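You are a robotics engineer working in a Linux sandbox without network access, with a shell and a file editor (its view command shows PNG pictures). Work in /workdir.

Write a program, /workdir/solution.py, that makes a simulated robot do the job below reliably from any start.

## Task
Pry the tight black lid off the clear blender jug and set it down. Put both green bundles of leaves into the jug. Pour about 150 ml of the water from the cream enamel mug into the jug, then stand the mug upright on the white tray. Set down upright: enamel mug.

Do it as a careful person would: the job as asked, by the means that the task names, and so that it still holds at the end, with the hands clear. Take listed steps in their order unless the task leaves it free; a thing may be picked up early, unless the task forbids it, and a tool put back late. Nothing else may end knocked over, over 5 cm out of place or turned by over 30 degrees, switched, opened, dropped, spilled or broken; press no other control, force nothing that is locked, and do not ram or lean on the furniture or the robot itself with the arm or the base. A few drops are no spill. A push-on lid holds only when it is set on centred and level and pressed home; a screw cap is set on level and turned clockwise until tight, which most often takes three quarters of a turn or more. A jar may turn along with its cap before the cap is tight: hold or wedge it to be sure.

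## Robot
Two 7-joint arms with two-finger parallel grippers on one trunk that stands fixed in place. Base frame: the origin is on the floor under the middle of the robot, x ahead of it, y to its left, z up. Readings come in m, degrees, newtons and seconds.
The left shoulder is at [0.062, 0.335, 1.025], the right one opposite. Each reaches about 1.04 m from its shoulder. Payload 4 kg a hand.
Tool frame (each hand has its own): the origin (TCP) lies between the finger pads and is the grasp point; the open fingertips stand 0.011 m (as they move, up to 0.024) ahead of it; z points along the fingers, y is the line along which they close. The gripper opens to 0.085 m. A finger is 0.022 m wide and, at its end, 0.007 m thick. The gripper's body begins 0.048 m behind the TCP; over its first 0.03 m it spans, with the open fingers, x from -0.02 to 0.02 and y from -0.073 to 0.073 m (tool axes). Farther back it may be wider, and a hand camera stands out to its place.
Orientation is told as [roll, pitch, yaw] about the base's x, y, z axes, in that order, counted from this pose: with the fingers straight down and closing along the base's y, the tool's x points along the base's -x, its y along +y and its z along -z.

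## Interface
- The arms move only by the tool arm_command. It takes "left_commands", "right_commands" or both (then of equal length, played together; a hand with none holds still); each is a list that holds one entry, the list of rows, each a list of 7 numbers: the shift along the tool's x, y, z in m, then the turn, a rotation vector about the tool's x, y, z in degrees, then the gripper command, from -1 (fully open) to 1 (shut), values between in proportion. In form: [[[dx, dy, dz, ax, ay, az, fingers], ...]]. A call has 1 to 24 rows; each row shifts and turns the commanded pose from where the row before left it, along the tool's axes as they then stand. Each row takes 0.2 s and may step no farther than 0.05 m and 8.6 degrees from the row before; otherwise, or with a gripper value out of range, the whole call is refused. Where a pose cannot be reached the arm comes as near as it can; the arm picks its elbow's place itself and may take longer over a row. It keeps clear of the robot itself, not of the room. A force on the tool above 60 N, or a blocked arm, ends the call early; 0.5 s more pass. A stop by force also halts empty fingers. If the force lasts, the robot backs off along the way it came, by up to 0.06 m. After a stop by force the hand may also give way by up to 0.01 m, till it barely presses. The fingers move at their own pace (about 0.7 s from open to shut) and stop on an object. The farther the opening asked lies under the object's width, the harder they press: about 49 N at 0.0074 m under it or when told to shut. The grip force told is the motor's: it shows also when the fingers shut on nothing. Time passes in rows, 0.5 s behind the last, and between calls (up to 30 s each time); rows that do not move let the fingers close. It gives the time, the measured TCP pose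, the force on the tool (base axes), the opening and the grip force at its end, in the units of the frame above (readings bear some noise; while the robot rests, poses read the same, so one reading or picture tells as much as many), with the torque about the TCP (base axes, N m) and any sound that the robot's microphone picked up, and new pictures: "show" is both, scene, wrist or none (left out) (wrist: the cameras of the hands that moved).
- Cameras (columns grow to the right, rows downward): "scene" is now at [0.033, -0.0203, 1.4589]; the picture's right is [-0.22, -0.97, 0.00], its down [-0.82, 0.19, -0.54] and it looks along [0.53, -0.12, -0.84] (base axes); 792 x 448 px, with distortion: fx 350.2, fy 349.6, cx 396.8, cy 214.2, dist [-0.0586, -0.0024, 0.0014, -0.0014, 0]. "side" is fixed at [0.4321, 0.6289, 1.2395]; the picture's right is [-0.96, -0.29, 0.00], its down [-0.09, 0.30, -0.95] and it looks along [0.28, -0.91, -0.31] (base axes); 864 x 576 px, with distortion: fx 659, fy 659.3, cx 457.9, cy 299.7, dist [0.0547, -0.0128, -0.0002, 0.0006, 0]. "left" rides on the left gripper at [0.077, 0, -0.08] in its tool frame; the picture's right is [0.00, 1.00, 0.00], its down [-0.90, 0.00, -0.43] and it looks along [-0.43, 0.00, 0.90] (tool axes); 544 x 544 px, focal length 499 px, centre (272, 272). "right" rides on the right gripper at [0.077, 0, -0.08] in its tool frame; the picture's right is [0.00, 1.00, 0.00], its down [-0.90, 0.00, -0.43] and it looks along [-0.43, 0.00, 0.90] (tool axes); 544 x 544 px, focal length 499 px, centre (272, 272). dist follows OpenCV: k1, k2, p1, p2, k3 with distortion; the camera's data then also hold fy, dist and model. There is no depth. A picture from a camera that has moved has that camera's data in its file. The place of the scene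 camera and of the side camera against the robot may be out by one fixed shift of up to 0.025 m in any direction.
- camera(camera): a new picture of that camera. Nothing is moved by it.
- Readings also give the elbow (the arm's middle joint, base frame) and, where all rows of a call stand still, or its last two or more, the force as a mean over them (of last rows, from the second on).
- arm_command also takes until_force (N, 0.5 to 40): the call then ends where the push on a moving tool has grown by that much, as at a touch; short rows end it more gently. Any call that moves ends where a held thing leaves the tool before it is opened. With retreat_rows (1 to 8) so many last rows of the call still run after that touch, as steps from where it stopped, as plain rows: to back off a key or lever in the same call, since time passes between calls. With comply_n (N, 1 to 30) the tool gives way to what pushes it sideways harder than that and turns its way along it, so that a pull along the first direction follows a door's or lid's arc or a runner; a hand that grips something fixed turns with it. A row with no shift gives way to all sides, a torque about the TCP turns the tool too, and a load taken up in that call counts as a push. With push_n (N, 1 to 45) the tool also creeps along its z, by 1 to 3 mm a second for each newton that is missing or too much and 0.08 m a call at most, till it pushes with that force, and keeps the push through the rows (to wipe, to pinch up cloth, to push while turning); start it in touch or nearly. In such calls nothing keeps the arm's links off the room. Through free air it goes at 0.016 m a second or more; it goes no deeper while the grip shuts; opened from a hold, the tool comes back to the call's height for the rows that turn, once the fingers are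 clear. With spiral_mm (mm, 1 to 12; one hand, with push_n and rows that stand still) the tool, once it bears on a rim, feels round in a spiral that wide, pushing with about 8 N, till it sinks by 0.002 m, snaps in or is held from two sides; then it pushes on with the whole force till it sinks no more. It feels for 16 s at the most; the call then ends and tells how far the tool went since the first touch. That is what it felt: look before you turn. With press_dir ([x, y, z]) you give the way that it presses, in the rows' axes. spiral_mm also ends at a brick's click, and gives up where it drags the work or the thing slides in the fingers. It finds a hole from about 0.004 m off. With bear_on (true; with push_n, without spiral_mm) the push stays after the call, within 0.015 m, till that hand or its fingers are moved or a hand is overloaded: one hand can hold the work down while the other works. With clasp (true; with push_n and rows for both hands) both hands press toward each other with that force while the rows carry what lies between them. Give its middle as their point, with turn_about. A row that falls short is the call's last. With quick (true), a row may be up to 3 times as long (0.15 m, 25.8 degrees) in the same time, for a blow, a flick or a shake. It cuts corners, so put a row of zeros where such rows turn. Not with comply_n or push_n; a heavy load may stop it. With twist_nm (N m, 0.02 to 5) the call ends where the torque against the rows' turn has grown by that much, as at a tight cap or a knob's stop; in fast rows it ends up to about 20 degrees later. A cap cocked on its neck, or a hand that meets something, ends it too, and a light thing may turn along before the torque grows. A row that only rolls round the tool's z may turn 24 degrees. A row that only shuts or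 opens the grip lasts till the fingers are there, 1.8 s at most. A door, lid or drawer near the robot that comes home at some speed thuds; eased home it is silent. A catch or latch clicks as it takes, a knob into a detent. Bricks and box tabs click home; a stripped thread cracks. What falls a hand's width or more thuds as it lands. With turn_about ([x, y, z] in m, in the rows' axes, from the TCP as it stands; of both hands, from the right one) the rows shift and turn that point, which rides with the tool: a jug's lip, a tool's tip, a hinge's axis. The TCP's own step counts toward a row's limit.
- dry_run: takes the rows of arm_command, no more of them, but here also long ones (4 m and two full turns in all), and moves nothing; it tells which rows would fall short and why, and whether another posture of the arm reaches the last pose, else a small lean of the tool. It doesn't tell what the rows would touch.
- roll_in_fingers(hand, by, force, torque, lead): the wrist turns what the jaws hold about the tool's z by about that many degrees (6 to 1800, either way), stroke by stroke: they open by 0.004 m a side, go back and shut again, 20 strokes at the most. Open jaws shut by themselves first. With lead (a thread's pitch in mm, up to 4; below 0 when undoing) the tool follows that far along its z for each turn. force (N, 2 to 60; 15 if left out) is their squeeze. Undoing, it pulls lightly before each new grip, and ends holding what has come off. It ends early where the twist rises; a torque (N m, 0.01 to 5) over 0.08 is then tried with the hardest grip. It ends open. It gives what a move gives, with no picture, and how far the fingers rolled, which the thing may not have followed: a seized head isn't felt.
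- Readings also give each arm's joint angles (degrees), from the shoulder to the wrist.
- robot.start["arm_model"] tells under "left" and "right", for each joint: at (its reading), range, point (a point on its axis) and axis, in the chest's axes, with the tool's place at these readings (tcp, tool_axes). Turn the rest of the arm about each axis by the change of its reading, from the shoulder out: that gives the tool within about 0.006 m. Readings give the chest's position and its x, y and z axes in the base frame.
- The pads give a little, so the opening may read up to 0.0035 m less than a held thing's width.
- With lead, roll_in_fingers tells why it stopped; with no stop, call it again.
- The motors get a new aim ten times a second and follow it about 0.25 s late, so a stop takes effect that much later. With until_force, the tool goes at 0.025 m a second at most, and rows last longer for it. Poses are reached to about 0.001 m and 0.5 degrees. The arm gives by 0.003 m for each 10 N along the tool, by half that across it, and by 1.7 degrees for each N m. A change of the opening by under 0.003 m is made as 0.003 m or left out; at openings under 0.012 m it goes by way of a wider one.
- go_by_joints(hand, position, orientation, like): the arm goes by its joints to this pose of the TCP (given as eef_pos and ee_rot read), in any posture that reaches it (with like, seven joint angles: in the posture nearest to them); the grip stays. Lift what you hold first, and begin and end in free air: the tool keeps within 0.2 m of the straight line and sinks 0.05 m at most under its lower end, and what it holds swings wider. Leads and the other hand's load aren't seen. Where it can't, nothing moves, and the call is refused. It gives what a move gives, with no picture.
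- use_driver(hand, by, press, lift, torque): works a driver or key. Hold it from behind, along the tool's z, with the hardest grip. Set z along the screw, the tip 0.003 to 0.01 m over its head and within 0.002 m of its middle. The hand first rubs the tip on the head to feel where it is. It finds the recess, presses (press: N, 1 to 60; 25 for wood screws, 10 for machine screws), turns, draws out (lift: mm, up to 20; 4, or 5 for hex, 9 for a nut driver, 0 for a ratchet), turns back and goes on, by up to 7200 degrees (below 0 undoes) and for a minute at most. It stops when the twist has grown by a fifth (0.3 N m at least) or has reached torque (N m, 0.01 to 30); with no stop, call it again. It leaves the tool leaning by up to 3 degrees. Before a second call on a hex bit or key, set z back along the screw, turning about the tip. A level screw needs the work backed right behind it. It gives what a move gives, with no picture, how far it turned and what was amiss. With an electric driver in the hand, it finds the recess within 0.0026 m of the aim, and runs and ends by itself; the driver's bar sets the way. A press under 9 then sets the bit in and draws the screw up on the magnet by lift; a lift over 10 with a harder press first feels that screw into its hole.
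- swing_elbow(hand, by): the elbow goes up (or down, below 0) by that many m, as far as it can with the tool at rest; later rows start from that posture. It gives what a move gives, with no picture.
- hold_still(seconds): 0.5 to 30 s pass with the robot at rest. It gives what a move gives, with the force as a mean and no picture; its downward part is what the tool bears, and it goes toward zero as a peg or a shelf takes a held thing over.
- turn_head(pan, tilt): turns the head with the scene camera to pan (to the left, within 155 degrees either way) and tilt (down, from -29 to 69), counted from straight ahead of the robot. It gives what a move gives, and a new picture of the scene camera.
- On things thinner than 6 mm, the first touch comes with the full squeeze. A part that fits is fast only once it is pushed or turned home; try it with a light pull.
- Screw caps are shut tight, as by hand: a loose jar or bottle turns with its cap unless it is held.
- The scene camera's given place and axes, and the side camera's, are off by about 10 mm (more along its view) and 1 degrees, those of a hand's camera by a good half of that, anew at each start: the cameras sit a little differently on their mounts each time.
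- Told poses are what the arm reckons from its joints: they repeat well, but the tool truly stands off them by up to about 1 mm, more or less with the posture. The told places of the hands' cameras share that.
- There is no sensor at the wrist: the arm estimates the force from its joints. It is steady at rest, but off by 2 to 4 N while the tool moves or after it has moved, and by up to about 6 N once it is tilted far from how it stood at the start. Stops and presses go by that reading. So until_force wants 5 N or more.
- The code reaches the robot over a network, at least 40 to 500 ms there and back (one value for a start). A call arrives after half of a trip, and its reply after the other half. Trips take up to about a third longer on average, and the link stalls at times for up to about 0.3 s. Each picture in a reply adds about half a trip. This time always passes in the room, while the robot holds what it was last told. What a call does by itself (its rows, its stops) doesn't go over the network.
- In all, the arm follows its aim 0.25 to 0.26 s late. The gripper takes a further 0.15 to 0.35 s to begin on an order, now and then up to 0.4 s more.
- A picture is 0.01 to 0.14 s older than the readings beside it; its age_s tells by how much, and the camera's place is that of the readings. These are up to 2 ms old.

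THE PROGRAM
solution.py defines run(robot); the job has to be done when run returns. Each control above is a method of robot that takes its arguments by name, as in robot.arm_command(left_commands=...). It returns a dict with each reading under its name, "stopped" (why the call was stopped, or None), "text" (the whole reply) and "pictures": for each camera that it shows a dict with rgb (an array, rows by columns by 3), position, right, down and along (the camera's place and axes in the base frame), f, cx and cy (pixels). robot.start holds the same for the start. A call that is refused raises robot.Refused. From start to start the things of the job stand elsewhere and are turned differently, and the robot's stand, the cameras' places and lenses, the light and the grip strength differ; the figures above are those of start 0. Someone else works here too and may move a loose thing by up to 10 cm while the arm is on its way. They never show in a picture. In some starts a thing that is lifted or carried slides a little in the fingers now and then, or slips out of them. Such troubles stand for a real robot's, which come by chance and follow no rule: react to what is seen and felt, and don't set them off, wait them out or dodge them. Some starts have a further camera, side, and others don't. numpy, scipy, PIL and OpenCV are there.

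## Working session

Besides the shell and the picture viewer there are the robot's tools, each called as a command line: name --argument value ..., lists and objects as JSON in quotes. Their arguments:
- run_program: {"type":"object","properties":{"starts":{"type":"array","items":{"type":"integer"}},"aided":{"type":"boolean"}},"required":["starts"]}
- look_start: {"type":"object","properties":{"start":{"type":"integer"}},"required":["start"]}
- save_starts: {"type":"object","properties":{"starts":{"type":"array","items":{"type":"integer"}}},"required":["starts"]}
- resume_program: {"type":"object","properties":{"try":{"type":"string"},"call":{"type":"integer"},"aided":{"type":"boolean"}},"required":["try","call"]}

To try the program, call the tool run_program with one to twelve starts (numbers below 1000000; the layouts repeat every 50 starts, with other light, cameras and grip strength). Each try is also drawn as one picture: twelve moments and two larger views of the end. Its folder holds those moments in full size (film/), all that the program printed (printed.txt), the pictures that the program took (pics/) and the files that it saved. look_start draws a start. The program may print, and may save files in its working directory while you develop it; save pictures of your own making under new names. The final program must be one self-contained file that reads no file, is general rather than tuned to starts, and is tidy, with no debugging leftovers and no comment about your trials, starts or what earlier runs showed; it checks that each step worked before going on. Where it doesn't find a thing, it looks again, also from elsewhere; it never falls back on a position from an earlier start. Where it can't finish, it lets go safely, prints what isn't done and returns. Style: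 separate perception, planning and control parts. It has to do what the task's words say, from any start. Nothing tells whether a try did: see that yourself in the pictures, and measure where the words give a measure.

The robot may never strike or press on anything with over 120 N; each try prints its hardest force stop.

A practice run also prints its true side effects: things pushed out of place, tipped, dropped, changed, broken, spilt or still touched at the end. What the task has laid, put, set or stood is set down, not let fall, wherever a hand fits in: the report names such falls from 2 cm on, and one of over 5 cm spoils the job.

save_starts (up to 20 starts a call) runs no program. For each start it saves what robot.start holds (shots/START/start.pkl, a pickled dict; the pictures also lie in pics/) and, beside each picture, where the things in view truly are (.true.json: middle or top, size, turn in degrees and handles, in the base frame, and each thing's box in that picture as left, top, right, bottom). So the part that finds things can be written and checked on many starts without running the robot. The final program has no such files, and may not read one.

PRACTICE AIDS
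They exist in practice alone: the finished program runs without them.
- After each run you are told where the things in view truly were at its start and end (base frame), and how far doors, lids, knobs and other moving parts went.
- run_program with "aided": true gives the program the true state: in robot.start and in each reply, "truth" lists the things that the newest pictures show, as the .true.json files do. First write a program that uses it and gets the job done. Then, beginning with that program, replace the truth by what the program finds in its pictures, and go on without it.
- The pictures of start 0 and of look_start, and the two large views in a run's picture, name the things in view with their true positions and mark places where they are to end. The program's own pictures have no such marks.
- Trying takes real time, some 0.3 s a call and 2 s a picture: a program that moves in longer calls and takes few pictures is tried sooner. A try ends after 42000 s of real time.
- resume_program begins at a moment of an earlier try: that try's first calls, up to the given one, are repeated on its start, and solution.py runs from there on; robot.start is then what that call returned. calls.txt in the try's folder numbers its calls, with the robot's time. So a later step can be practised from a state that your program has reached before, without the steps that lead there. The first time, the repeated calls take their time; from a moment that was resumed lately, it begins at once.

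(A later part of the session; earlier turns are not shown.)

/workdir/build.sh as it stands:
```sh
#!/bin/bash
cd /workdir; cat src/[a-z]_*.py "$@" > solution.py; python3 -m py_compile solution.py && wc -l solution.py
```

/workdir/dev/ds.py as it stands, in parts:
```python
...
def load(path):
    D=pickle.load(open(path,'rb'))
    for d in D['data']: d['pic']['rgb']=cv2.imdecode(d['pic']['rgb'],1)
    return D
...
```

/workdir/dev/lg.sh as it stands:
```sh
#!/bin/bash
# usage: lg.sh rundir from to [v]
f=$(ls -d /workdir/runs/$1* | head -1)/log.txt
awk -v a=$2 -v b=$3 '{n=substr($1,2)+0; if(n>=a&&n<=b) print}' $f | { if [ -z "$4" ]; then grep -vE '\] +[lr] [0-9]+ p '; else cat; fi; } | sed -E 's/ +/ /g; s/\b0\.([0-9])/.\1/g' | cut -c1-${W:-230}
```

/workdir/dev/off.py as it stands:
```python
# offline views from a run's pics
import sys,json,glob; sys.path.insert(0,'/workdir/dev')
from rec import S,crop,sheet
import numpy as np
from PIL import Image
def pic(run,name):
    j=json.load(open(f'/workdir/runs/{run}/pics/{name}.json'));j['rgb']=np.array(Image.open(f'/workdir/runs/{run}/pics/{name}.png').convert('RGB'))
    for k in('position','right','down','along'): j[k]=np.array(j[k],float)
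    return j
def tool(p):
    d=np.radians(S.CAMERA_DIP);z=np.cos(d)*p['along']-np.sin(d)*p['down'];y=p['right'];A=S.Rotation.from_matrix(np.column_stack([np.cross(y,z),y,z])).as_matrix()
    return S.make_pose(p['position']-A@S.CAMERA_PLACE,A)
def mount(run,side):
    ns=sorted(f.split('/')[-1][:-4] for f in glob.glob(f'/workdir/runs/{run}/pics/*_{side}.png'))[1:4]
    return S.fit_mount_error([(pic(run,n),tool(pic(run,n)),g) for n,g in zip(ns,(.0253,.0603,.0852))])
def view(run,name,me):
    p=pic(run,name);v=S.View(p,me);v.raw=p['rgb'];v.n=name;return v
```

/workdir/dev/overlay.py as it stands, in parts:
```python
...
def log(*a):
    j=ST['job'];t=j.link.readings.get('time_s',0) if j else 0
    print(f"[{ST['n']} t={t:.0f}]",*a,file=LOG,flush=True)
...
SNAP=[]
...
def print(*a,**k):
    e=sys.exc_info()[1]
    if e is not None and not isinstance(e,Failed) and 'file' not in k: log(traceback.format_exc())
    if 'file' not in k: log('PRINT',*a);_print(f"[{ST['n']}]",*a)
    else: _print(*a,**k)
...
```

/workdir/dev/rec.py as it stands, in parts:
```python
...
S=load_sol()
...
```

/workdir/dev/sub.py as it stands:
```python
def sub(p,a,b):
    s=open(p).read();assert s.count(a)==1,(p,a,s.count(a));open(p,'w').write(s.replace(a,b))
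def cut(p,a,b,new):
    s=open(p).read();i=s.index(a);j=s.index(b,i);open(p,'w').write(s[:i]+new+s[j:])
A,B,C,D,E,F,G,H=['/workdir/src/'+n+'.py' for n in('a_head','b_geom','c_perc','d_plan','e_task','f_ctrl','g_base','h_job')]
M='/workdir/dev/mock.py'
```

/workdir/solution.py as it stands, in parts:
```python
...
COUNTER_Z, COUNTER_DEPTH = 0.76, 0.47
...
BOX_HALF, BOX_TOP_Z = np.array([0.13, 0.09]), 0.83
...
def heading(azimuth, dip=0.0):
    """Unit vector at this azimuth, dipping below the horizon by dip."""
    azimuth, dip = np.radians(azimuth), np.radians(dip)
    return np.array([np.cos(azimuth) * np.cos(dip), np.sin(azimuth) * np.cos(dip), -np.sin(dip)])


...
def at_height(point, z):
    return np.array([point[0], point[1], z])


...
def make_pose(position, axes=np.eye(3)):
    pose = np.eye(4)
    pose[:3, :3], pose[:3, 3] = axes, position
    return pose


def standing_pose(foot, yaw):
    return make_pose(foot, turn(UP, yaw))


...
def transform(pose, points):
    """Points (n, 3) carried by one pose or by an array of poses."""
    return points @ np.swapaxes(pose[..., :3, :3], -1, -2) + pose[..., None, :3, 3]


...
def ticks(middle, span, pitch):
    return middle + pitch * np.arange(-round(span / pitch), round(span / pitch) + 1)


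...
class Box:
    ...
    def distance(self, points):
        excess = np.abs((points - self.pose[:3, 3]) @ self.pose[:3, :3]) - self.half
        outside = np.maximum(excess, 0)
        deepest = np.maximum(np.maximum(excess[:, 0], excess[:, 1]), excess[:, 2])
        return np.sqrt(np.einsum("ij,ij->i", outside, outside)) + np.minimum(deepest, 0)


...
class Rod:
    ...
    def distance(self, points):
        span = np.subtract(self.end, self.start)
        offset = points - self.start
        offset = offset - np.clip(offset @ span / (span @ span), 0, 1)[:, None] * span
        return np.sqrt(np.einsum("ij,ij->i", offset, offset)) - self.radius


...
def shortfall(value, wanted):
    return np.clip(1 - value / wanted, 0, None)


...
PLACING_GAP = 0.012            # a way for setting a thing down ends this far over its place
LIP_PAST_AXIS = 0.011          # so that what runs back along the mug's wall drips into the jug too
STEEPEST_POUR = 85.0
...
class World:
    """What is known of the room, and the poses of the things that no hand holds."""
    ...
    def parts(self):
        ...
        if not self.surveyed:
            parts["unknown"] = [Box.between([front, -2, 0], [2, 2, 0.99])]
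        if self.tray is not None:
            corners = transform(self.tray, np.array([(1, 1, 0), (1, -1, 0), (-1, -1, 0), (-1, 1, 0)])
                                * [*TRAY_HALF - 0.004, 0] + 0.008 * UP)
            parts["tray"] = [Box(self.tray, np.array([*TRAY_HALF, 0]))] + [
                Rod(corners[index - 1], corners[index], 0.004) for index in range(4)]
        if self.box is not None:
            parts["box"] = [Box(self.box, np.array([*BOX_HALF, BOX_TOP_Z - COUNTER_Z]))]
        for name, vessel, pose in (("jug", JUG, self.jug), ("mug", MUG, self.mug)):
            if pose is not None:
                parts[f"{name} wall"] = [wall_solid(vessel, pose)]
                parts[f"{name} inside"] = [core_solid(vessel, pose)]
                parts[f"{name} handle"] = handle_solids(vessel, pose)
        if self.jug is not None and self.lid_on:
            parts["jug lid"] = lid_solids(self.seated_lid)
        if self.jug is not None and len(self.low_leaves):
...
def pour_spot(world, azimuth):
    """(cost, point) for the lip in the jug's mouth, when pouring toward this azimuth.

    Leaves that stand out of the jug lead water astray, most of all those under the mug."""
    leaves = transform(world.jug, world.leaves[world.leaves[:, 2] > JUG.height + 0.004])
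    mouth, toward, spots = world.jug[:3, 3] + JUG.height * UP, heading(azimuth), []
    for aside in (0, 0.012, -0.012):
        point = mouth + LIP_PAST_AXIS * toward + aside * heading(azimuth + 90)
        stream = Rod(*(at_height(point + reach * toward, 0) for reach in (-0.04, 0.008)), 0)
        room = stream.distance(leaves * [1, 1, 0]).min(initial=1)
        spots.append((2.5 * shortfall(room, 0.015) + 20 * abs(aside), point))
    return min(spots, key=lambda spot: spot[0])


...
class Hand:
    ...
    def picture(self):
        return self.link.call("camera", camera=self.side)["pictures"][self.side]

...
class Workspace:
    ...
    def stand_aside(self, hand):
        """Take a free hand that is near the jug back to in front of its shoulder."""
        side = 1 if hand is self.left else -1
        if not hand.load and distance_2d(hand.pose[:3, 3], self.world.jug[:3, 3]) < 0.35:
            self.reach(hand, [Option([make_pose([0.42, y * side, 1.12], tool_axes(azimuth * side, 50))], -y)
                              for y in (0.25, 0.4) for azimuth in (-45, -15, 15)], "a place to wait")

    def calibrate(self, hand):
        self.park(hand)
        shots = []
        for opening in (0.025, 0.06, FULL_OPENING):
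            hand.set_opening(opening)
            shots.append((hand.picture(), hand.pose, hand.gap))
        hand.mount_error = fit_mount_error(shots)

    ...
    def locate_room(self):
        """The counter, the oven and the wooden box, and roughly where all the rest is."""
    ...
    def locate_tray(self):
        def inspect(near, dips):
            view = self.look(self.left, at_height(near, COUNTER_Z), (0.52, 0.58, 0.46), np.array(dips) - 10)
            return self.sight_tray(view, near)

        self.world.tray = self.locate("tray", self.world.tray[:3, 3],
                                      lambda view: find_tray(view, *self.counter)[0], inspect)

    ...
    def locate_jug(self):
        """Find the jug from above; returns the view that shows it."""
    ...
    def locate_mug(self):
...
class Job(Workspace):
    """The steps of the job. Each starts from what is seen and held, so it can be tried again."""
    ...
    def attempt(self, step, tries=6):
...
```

```bash
cd /workdir; rm -rf dev/src_056; cp -r src dev/src_056; python3 - <<'EOF'
import sys; sys.path.insert(0,'dev')
from sub import *
sub(E, '''    Leaves that stand out of the jug lead water astray, most of all those under the mug."""''',
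       '''    Leaves that stand out of the jug lead water astray or make it splash, so the stream keeps beside them."""''')
sub(E, 'for aside in (0, 0.012, -0.012):', 'for aside in ticks(0, 0.03, 0.006):')
sub(E, 'spots.append((2.5 * shortfall(room, 0.015) + 20 * abs(aside), point))',
       'spots.append((4 * shortfall(room, 0.018) ** 2 + 12 * abs(aside) + 0.5 * (aside / 0.03) ** 2, point))')
sub(E, 'np.array([*BOX_HALF, BOX_TOP_Z - COUNTER_Z]))]', 'np.array([*BOX_HALF, BOX_TOP_Z - COUNTER_Z]) + BOX_MARGIN)]')
sub(E, "LIP_PAST_AXIS = 0.011 ", "BOX_MARGIN = 0.003             # its corners could come between the poses at which a path is checked\nLIP_PAST_AXIS = 0.011 ")
EOF
./build.sh; awk 'length>120' solution.py; cat > /tmp/g.py <<'EOF'
import sys; sys.path.insert(0,'/workdir/dev')
from off import *
import pickle
jug,leaves=pickle.load(open('/tmp/j47.pkl','rb'));w=S.World(jug=jug);w.leaves=leaves
hi=S.transform(jug,leaves[leaves[:,2]>.189])*[1,1,0]
for az in range(-180,180,15):
    c,p=S.pour_spot(w,az);t=S.heading(az);print(az,round(c,2),(p-jug[:3,3])[:2].round(3),S.Rod(S.at_height(p-.04*t,0),S.at_height(p+.008*t,0),0).distance(hi).min().round(3))
EOF
python3 /tmp/g.py; grep -H "reach pour" runs/05[35]*/log.txt | sed -E 's/runs.([^/]*).log.txt:(\[[0-9]+).*plan c=([0-9.]+).*(pour az.*)/\1 \2 \3 \4/' | awk '$3>3.3'
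cat > /tmp/e47.py <<'EOF'
def run(robot):
    job=Job(robot); w=job.world; w.lid_on=False
    for hand in (job.right, job.left): job.calibrate(hand)
    job.locate_room(); w.bundles=[]; w.jug=standing_pose(np.array(JUGAT[:2]+[.76]),JUGAT[2]); job.loaded=2
    job.locate_mug(); job.locate_tray(); job.locate_jug()
    w.lid=make_pose(np.array(LIDAT+[.76])); job.moved_from=None if HOME is None else standing_pose(np.array(HOME[:2]+[.76]),HOME[2])
    _tip=Job.tip_mug
    def tip(self,pour,amount,tilt):
        h=self.left;mv=h.move
        def move(*keys,**k):
            log('   q',h.joints)
            try: return mv(*keys,**k)
            finally:
                log('   q',h.joints,'off',(h.pose-keys[-1])[:3,3]);self.right.picture()
        h.move=move
        try: _tip(self,pour,amount,tilt)
        finally: del h.move
    Job.tip_mug=tip
    job.attempt(job.pour_water); job.attempt(job.stand_mug); job.stand_aside(job.left); job.locate_jug()
    pickle.dump(REC,open('rec.pkl','wb'));pickle.dump(SNAP,open('snap.pkl','wb'))
EOF
cp /tmp/e47.py dev/exp_pour.py; echo "JUGAT,LIDAT,HOME=[.67,-.147,174],[.871,-.246],[.7585,-.421,-125]" > /tmp/p.py; ./build.sh dev/overlay.py dev/exp_pour.py /tmp/p.py
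```

```text
2446 solution.py
-180 0.91 [-0.011 -0.03 ] 0.016
-165 1.36 [-0.003 -0.032] 0.012
-150 2.04 [-0.025  0.02 ] 0.008
-135 1.34 [-0.029  0.013] 0.012
-120 0.88 [-0.031  0.005] 0.017
-105 0.78 [-0.026 -0.004] 0.014
-90 0.62 [-0.024 -0.011] 0.017
-75 0.61 [-0.02  -0.017] 0.019
-60 0.53 [-0.01  -0.019] 0.015
-45 0.57 [-0.005 -0.021] 0.014
-30 0.61 [-0.002 -0.026] 0.018
-15 0.8 [ 0.004 -0.026] 0.014
0 0.91 [ 0.011 -0.03 ] 0.016
15 1.36 [ 0.018 -0.026] 0.012
30 2.04 [-0.005  0.031] 0.008
45 1.34 [-0.013  0.029] 0.012
60 0.88 [-0.02   0.025] 0.017
75 0.78 [-0.02   0.017] 0.014
90 0.62 [-0.024  0.011] 0.017
105 0.61 [-0.026  0.004] 0.019
120 0.53 [-0.021  0.001] 0.015
135 0.57 [-0.021 -0.005] 0.014
150 0.61 [-0.022 -0.015] 0.018
165 0.8 [-0.017 -0.02 ] 0.014
053_start104 [140 7.22 pour az30 pt[ 0.7277 -0.3735  0.997 ]
053_start108 [217 3.54 pour az35 pt[ 0.6608 -0.3157  0.975 ]
053_start116 [156 5.31 pour az30 pt[ 0.6103 -0.2362  1.001 ]
053_start124 [171 5.60 pour az-90 pt[ 0.612 -0.286  0.997]
053_start69 [161 3.38 pour az-135 pt[ 0.6222 -0.4627  0.985 ]
055_start161 [143 5.44 pour az45 pt[ 0.8235 -0.291   1.015 ]
055_start162 [159 3.32 pour az90 pt[ 0.596  -0.2286  0.997 ]
2578 solution.py
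```

resume_program --try "060_start47" --call 154 --aided true

```text
start 47: the program ran to its end; ended at 1261 s after 301 calls; force stops 0; side effects: spilled 8 ml or g; blender jug was pushed out of place; something was spilt; picture: runs/062_start47/film.png
truly, at the start (base frame, m): blender jug middle [0.745, -0.44, 0.853], turned -125.0 degrees; pandan bundle middle [0.944, -0.051, 0.787], turned 71.0 degrees; pandan bundle middle [0.888, -0.03, 0.783], turned 79.0 degrees; enamel cup middle [0.684, 0.255, 0.805], turned 0.0 degrees; draining tray top [0.814, -0.008, 0.764], turned 72.0 degrees
truly, at the end (base frame, m): blender jug middle [0.646, -0.144, 0.853], turned 174.0 degrees; pandan bundle middle [0.694, -0.134, 0.905], turned -130.0 degrees; pandan bundle middle [0.662, -0.146, 0.843], turned 140.0 degrees; enamel cup middle [0.764, 0.037, 0.809], turned -27.0 degrees; draining tray top [0.814, -0.008, 0.764], turned 72.0 degrees; blender rotor middle [0.669, -0.147, 0.783], turned to -0.1 degrees (shut 0.0, open 360.0); draining tray middle [0.814, -0.008, 0.768], turned 72.0 degrees; pandan tea box middle [0.705, -0.565, 1.197], turned 0.0 degrees; blender lid middle [0.871, -0.246, 0.778], turned 116.0 degrees
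truly, parts that move: oven door turns from 0 (shut) to 88 (open) degrees: 0 at the start, 0 to 0 on the way, 0 at the end; oven heat dial turns from 0 (shut) to 270 (open) degrees: 0 at the start, 0 to 0 on the way, 0 at the end; blender rotor turns from 0 (shut) to 360 (open) degrees: 0 at the start, -0.1 to 0.4 on the way, -0.1 at the end; waffle maker socket switch turns from -7 (shut) to 7 (open) degrees: -7 at the start, -7 to -7 on the way, -7 at the end; sideboard top drawer slides from 0 (shut) to 280 (open) mm: 0 at the start, 0 to 0 on the way, 0 at the end; waffle maker lid turns from 0 (shut) to 95 (open) degrees: -0 at the start, -0 to -0 on the way, -0 at the end; oven socket switch turns from -7 (shut) to 7 (open) degrees: 7 at the start, 7 to 7 on the way, 7 at the end; far sideboard door turns from 0 (shut) to 92 (open) degrees: 0 at the start, 0 to 0 on the way, 0 at the end
[62] pour_water: Can't get local object 'run.<locals>.tip.<locals>.move'
[100] pour_water: Can't get local object 'run.<locals>.tip.<locals>.move'
[136] pour_water: Can't get local object 'run.<locals>.tip.<locals>.move'
[172] pour_water: Can't get local object 'run.<locals>.tip.<locals>.move'
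[205] pour_water: Can't get local object 'run.<locals>.tip.<locals>.move'
[243] pour_water: Can't get local object 'run.<locals>.tip.<locals>.move'
[267] stand_mug: it slipped out of the fingers
```

```bash
cd /workdir; cp dev/final_056.py solution.py; W=260 bash dev/lg.sh 062_start47 0 400 | grep -E "pour|measure| q |PRINT|the mug" | sed -E 's/\[P.*\] q=/q=/'; ls runs/062_start47/pics | grep right.png | tail -8
```

```text
[36 t=448] == pour_water
[50 t=500] travel [left, the mug] -> plan c=4.12 q=[ 42. 60. 0. 123. -65. -76. -4.] None cpu .6
[57 t=512] measure_water [] -> 198.9 cpu 2.6
[57 t=512] reach pour plan c=2.57 q=[ 35. 61. 7. 116. -56
[61 t=529] measure_water [] -> 199.8 cpu 2.4
 File "solution.py", line 2339, in pour_water
 amount = self.pour_down_to(to_keep)
 File "solution.py", line 2321, in pour_down_to
 self.tip_mug(pour, amount, tilt)
 try: _tip(self,pour,amount,tilt)
[62 t=529] PRINT pour_water: Can't get local object 'run.<locals>.tip.<locals>.move'
[69 t=552] == pour_water
[88 t=618] travel [left, the mug] -> plan c=4.67 q=[ 58. 72. 26. 73. 49. 72. -135.] None cpu .7
[95 t=630] measure_water [] -> 199.5 cpu 2.5
[95 t=630] reach pour plan c=2.63 q=[ 52. 72. 30. 78. 53. 
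[99 t=647] measure_water [] -> 199.3 cpu 2.8
 File "solution.py", line 2339, in pour_water
 amount = self.pour_down_to(to_keep)
 File "solution.py", line 2321, in pour_down_to
 self.tip_mug(pour, amount, tilt)
 try: _tip(self,pour,amount,tilt)
[100 t=647] PRINT pour_water: Can't get local object 'run.<locals>.tip.<locals>.move'
[107 t=670] == pour_water
[124 t=737] travel [left, the mug] -> plan c=4.83 q=[ 37. 46. 0. 125. -65. -55. 10.] None cpu .6
[131 t=749] measure_water [] -> 199.2 cpu 2.5
[131 t=749] reach pour plan c=2.95 q=[ 29. 48. 4. 116. -
[135 t=766] measure_water [] -> 199.4 cpu 2.7
 File "solution.py", line 2339, in pour_water
 amount = self.pour_down_to(to_keep)
 File "solution.py", line 2321, in pour_down_to
 self.tip_mug(pour, amount, tilt)
 try: _tip(self,pour,amount,tilt)
[136 t=766] PRINT pour_water: Can't get local object 'run.<locals>.tip.<locals>.move'
[143 t=790] == pour_water
[160 t=852] travel [left, the mug] -> plan c=6.65 q=[ 31. 38. 0. 119. -79. -35. 33.] None cpu .7
[167 t=864] measure_water [] -> 201.8 cpu 2.5
[167 t=864] reach pour plan c=4.20 q=[ 26. 42. 6. 109. 
[171 t=881] measure_water [] -> 207.7 cpu 2.3
 File "solution.py", line 2339, in pour_water
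 amount = self.pour_down_to(to_keep)
 File "solution.py", line 2321, in pour_down_to
 self.tip_mug(pour, amount, tilt)
 try: _tip(self,pour,amount,tilt)
[172 t=881] PRINT pour_water: Can't get local object 'run.<locals>.tip.<locals>.move'
[179 t=903] == pour_water
[193 t=954] travel [left, the mug] -> plan c=4.69 q=[ 42. 60. 0. 124. -64. -77. -4.] None cpu .7
[200 t=966] measure_water [] -> 199.1 cpu 2.4
[200 t=966] reach pour plan c=3.01 q=[ 35. 61. 7. 116. -5
[204 t=982] measure_water [] -> 199.4 cpu 2.3
 File "solution.py", line 2339, in pour_water
 amount = self.pour_down_to(to_keep)
 File "solution.py", line 2321, in pour_down_to
 self.tip_mug(pour, amount, tilt)
 try: _tip(self,pour,amount,tilt)
[205 t=982] PRINT pour_water: Can't get local object 'run.<locals>.tip.<locals>.move'
[212 t=1005] == pour_water
[231 t=1069] travel [left, the mug] -> plan c=3.98 q=[ 42. 60. 0. 124. -64. -77. -4.] None cpu .6
[238 t=1083] measure_water [] -> 199.3 cpu 2.4
[238 t=1083] reach pour plan c=2.55 q=[ 35. 61. 6. 116. -
[242 t=1099] measure_water [] -> 199.8 cpu 2.4
 File "solution.py", line 2339, in pour_water
 amount = self.pour_down_to(to_keep)
 File "solution.py", line 2321, in pour_down_to
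 self.tip_mug(pour, amount, tilt)
 try: _tip(self,pour,amount,tilt)
[243 t=1099] PRINT pour_water: Can't get local object 'run.<locals>.tip.<locals>.move'
[261 t=1157] travel [left, the mug] -> plan c=4.01 q=[ 42. 60. 0. 124. -64. -77. -4.] None cpu .6
[267 t=1169] PRINT stand_mug: it slipped out of the fingers
[279 t=1209] travel [left, the mug] -> plan c=5.04 q=[ 56. 71. 26. 78. 55. 66. -138.] None cpu 1.1
394_right.png
413_right.png
424_right.png
428_right.png
432_right.png
453_right.png
499_right.png
514_right.png
```

```bash
cd /workdir && cat build.sh && cat dev/exp_pour.py && cat dev/overlay.py && diff -r src dev/src_056; cmp solution.py dev/final_056.py; ls
```

```text
#!/bin/bash
cd /workdir; cat src/[a-z]_*.py "$@" > solution.py; python3 -m py_compile solution.py && wc -l solution.py
def run(robot):
    job=Job(robot); w=job.world; w.lid_on=False
    for hand in (job.right, job.left): job.calibrate(hand)
    job.locate_room(); w.bundles=[]; w.jug=standing_pose(np.array(JUGAT[:2]+[.76]),JUGAT[2]); job.loaded=2
    job.locate_mug(); job.locate_tray(); job.locate_jug()
    w.lid=make_pose(np.array(LIDAT+[.76])); job.moved_from=None if HOME is None else standing_pose(np.array(HOME[:2]+[.76]),HOME[2])
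    _tip=Job.tip_mug
    def tip(self,pour,amount,tilt):
        h=self.left;mv=h.move
        def move(*keys,**k):
            log('   q',h.joints)
            try: return mv(*keys,**k)
            finally:
                log('   q',h.joints,'off',(h.pose-keys[-1])[:3,3]);self.right.picture()
        h.move=move
        try: _tip(self,pour,amount,tilt)
        finally: del h.move
    Job.tip_mug=tip
    job.attempt(job.pour_water); job.attempt(job.stand_mug); job.stand_aside(job.left); job.locate_jug()
    pickle.dump(REC,open('rec.pkl','wb'));pickle.dump(SNAP,open('snap.pkl','wb'))


# ---------------- development overlay ----------------
import pickle,time,warnings,sys,traceback
warnings.simplefilter('ignore')
np.set_printoptions(precision=4,suppress=True,linewidth=200)
LOG=open('log.txt','w');REC=[];TRUTH={};ST={'n':0,'job':None,'cpu':time.process_time()}
def log(*a):
    j=ST['job'];t=j.link.readings.get('time_s',0) if j else 0
    print(f"[{ST['n']} t={t:.0f}]",*a,file=LOG,flush=True)
def short(v):
    if isinstance(v,View): return f'view{v.n}'
    if isinstance(v,np.ndarray) and v.shape==(4,4):
        z=v[:3,2];return f'P({v[0,3]:.3f},{v[1,3]:.3f},{v[2,3]:.3f} x@{azimuth_of(v[:3,0]):.0f} z@{azimuth_of(z):.0f}/{-np.degrees(np.arcsin(z[2])):.0f})'
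    if isinstance(v,np.ndarray): return str(v) if v.size<10 else f'arr{v.shape}'
    if isinstance(v,(list,tuple)): return '['+', '.join(short(x) for x in v[:6])+']'
    if isinstance(v,(float,np.floating)): return f'{v:.4g}'
    if isinstance(v,Vessel): return 'JUG' if v is JUG else 'MUG'
    if isinstance(v,Pour): return f'pour az{v.azimuth} pt{v.point}'
    if isinstance(v,Plan): return f'plan c={v.cost:.2f} {short(v.keys)} q={v.first.round()} {short(v.detail) if not isinstance(v.detail,list) else ""}'
    if isinstance(v,Hand): return v.side
    return str(v)[:60]
def note(o):
    out=[];nb=0
    for t in o.get('truth') or []:
        k=t['name']
        if not any(w in k for w in('blender jug','blender lid','bundle','enamel','draining')): continue
        v=np.array([*t.get('centre',t.get('top')),t.get('yaw',0),t.get('tilt',0)],float)
        if 'draining' in k: v[2]=0
        if 'bundle' in k:
            seen=TRUTH.setdefault('bundles',[])
            if not any(np.abs(v[:3]-s[:3]).max()<0.004 for s in seen): out.append(f'bundle {v}');seen.append(v)
            continue
        if k not in TRUTH or np.abs((TRUTH[k]-v)*[1,1,1,.001,.001]).max()>0.0025: out.append(f'{k} {v}');TRUTH[k]=v
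    if out: log('   TRUTH',*out)
_call=Link.call
def call(self,name,**a):
    try: r=_call(self,name,**a)
    except Refused as e:
        h=a.get('hand');log('    REFUSED',e,h and self.readings[h+'_joint angles'],h and np.round(a['like']),h and self.readings[h+'_eef_pos'],h and np.round(a['position'],3));raise
    ST['n']+=1;note(r)
    if name=='arm_command':
        s='left' if 'left_commands' in a else 'right';rows=a[s+'_commands'][0]
        if ST.get('verbose',1): log('    ',s[0],len(rows),'p',np.array(r[s+'_eef_pos']),'F',r[s+'_ft_force'],'open %.4f'%((1-rows[-1][6])/2*.085),'gap',r[s+'_finger_gap'],r[s+'_grip_force'],r['stopped'] or '',r.get('heard') or '')
    elif r.get('stopped') or r.get('heard'): log('    ',name,r.get('stopped'),r.get('heard'))
    return r
Link.call=call
_vinit=View.__init__
def vinit(self,picture,mount_error=np.eye(4)):
    _vinit(self,picture,mount_error);self.n=ST['n']
    self.src=(dict(picture,rgb=cv2.imencode('.png',np.asarray(picture['rgb']))[1]),mount_error)
View.__init__=vinit
def pack(v):
    if isinstance(v,View): return ('VIEW',v.n,v.src)
    if isinstance(v,Vessel): return 'JUG' if v is JUG else 'MUG'
    if isinstance(v,(list,tuple)): return [pack(x) for x in v]
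    return v
def spy(name):
    f=globals()[name]
    def g(*a,**k):
        r=f(*a,**k);log('  ',name,short(a[:3]),'->',short(r));REC.append((name,pack(a),pack(r),{k:np.copy(v) for k,v in TRUTH.items()}));return r
    globals()[name]=g
for _n in 'find_counter_front find_oven_side find_tray find_box spot_mug find_rim find_lid find_handle find_bundles find_leaves read_held_mug'.split(): spy(_n)
SNAP=[]
def snapshot(job,name):
    import copy
    hands={h.side:({k:v for k,v in h.__dict__.items() if k not in('link','arm')},h.arm.__dict__) for h in(job.left,job.right)}
    rest={k:v for k,v in job.__dict__.items() if k not in('link','left','right','world')}
    if rest.get('watch'): rest['watch']=(rest['watch'][0].side,*rest['watch'][1:])
    SNAP.append((ST['n'],name,pickle.dumps((hands,job.world.__dict__,rest,TRUTH))))
def restore(robot,blob):
    hands,world,rest,truth=pickle.loads(blob);TRUTH.update(truth)
    job=Job.__new__(Job);job.link=Link(robot);job.__dict__.update(rest);job.world=World();job.world.__dict__.update(world)
    for side,(d,arm) in hands.items():
        h=Hand.__new__(Hand);h.__dict__.update(d);h.link=job.link;h.arm=Arm.__new__(Arm);h.arm.__dict__.update(arm);setattr(job,side,h)
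    if job.watch: job.watch=(getattr(job,job.watch[0]),*job.watch[1:])
    ST['job']=job;return job
def spym(cls,name,enter=False):
    f=getattr(cls,name)
    def g(self,*a,**k):
        if enter: log('==',name);snapshot(self,name)
        c=time.process_time();r=f(self,*a,**k)
        if not enter: log(' ',name,short([x for x in a if isinstance(x,(str,Hand,np.ndarray))]),'->',short(r),'cpu %.1f'%(time.process_time()-c))
        return r
    g.__name__=name;setattr(cls,name,g)
for _n in 'survey pry_lid set_lid_down load_bundle pour_water stand_mug return_jug recover carry_jug take_bundle take_mug insert_bundle put_back tip_mug'.split(): spym(Job,_n,True)
for _n in 'travel workable measure_water'.split(): spym(Job,_n)
_reach=Job.reach
def reach(self,hand,options,what,without=(),from_here=False):
    r=_reach(self,hand,options,what,without,from_here)
    if from_here: log('  reach',what,short(r))
    return r
Job.reach=reach
_jinit=Job.__init__
def jinit(self,robot):
    _jinit(self,robot);ST['job']=self;note(robot.start)
Job.__init__=jinit
_print=print
def print(*a,**k):
    e=sys.exc_info()[1]
    if e is not None and not isinstance(e,Failed) and 'file' not in k: log(traceback.format_exc())
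    if 'file' not in k: log('PRINT',*a);_print(f"[{ST['n']}]",*a)
    else: _print(*a,**k)
_run=run
def run(robot):
    try:
        if 'RESUME' in globals():
            ST['n']=RESUME[0];experiment(restore(robot,RESUME[1]))
        else: _run(robot)
    except Exception: print('CRASH')
    pickle.dump(REC,open('rec.pkl','wb'));pickle.dump(SNAP,open('snap.pkl','wb'));log('cpu total',time.process_time()-ST['cpu'])
diff -r src/e_task.py dev/src_056/e_task.py
13d12
< BOX_MARGIN = 0.003             # its corners could come between the poses at which a path is checked
107c106
<             parts["box"] = [Box(self.box, np.array([*BOX_HALF, BOX_TOP_Z - COUNTER_Z]) + BOX_MARGIN)]
---
>             parts["box"] = [Box(self.box, np.array([*BOX_HALF, BOX_TOP_Z - COUNTER_Z]))]
459c458
<     Leaves that stand out of the jug lead water astray or make it splash, so the stream keeps beside them."""
---
>     Leaves that stand out of the jug lead water astray, most of all those under the mug."""
462c461
<     for aside in ticks(0, 0.03, 0.006):
---
>     for aside in (0, 0.012, -0.012):
466c465
<         spots.append((4 * shortfall(room, 0.018) ** 2 + 12 * abs(aside) + 0.5 * (aside / 0.03) ** 2, point))
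---
>         spots.append((2.5 * shortfall(room, 0.015) + 20 * abs(aside), point))
__pycache__
build.sh
dev
pics
runs
shots
solution.py
src
start0
```

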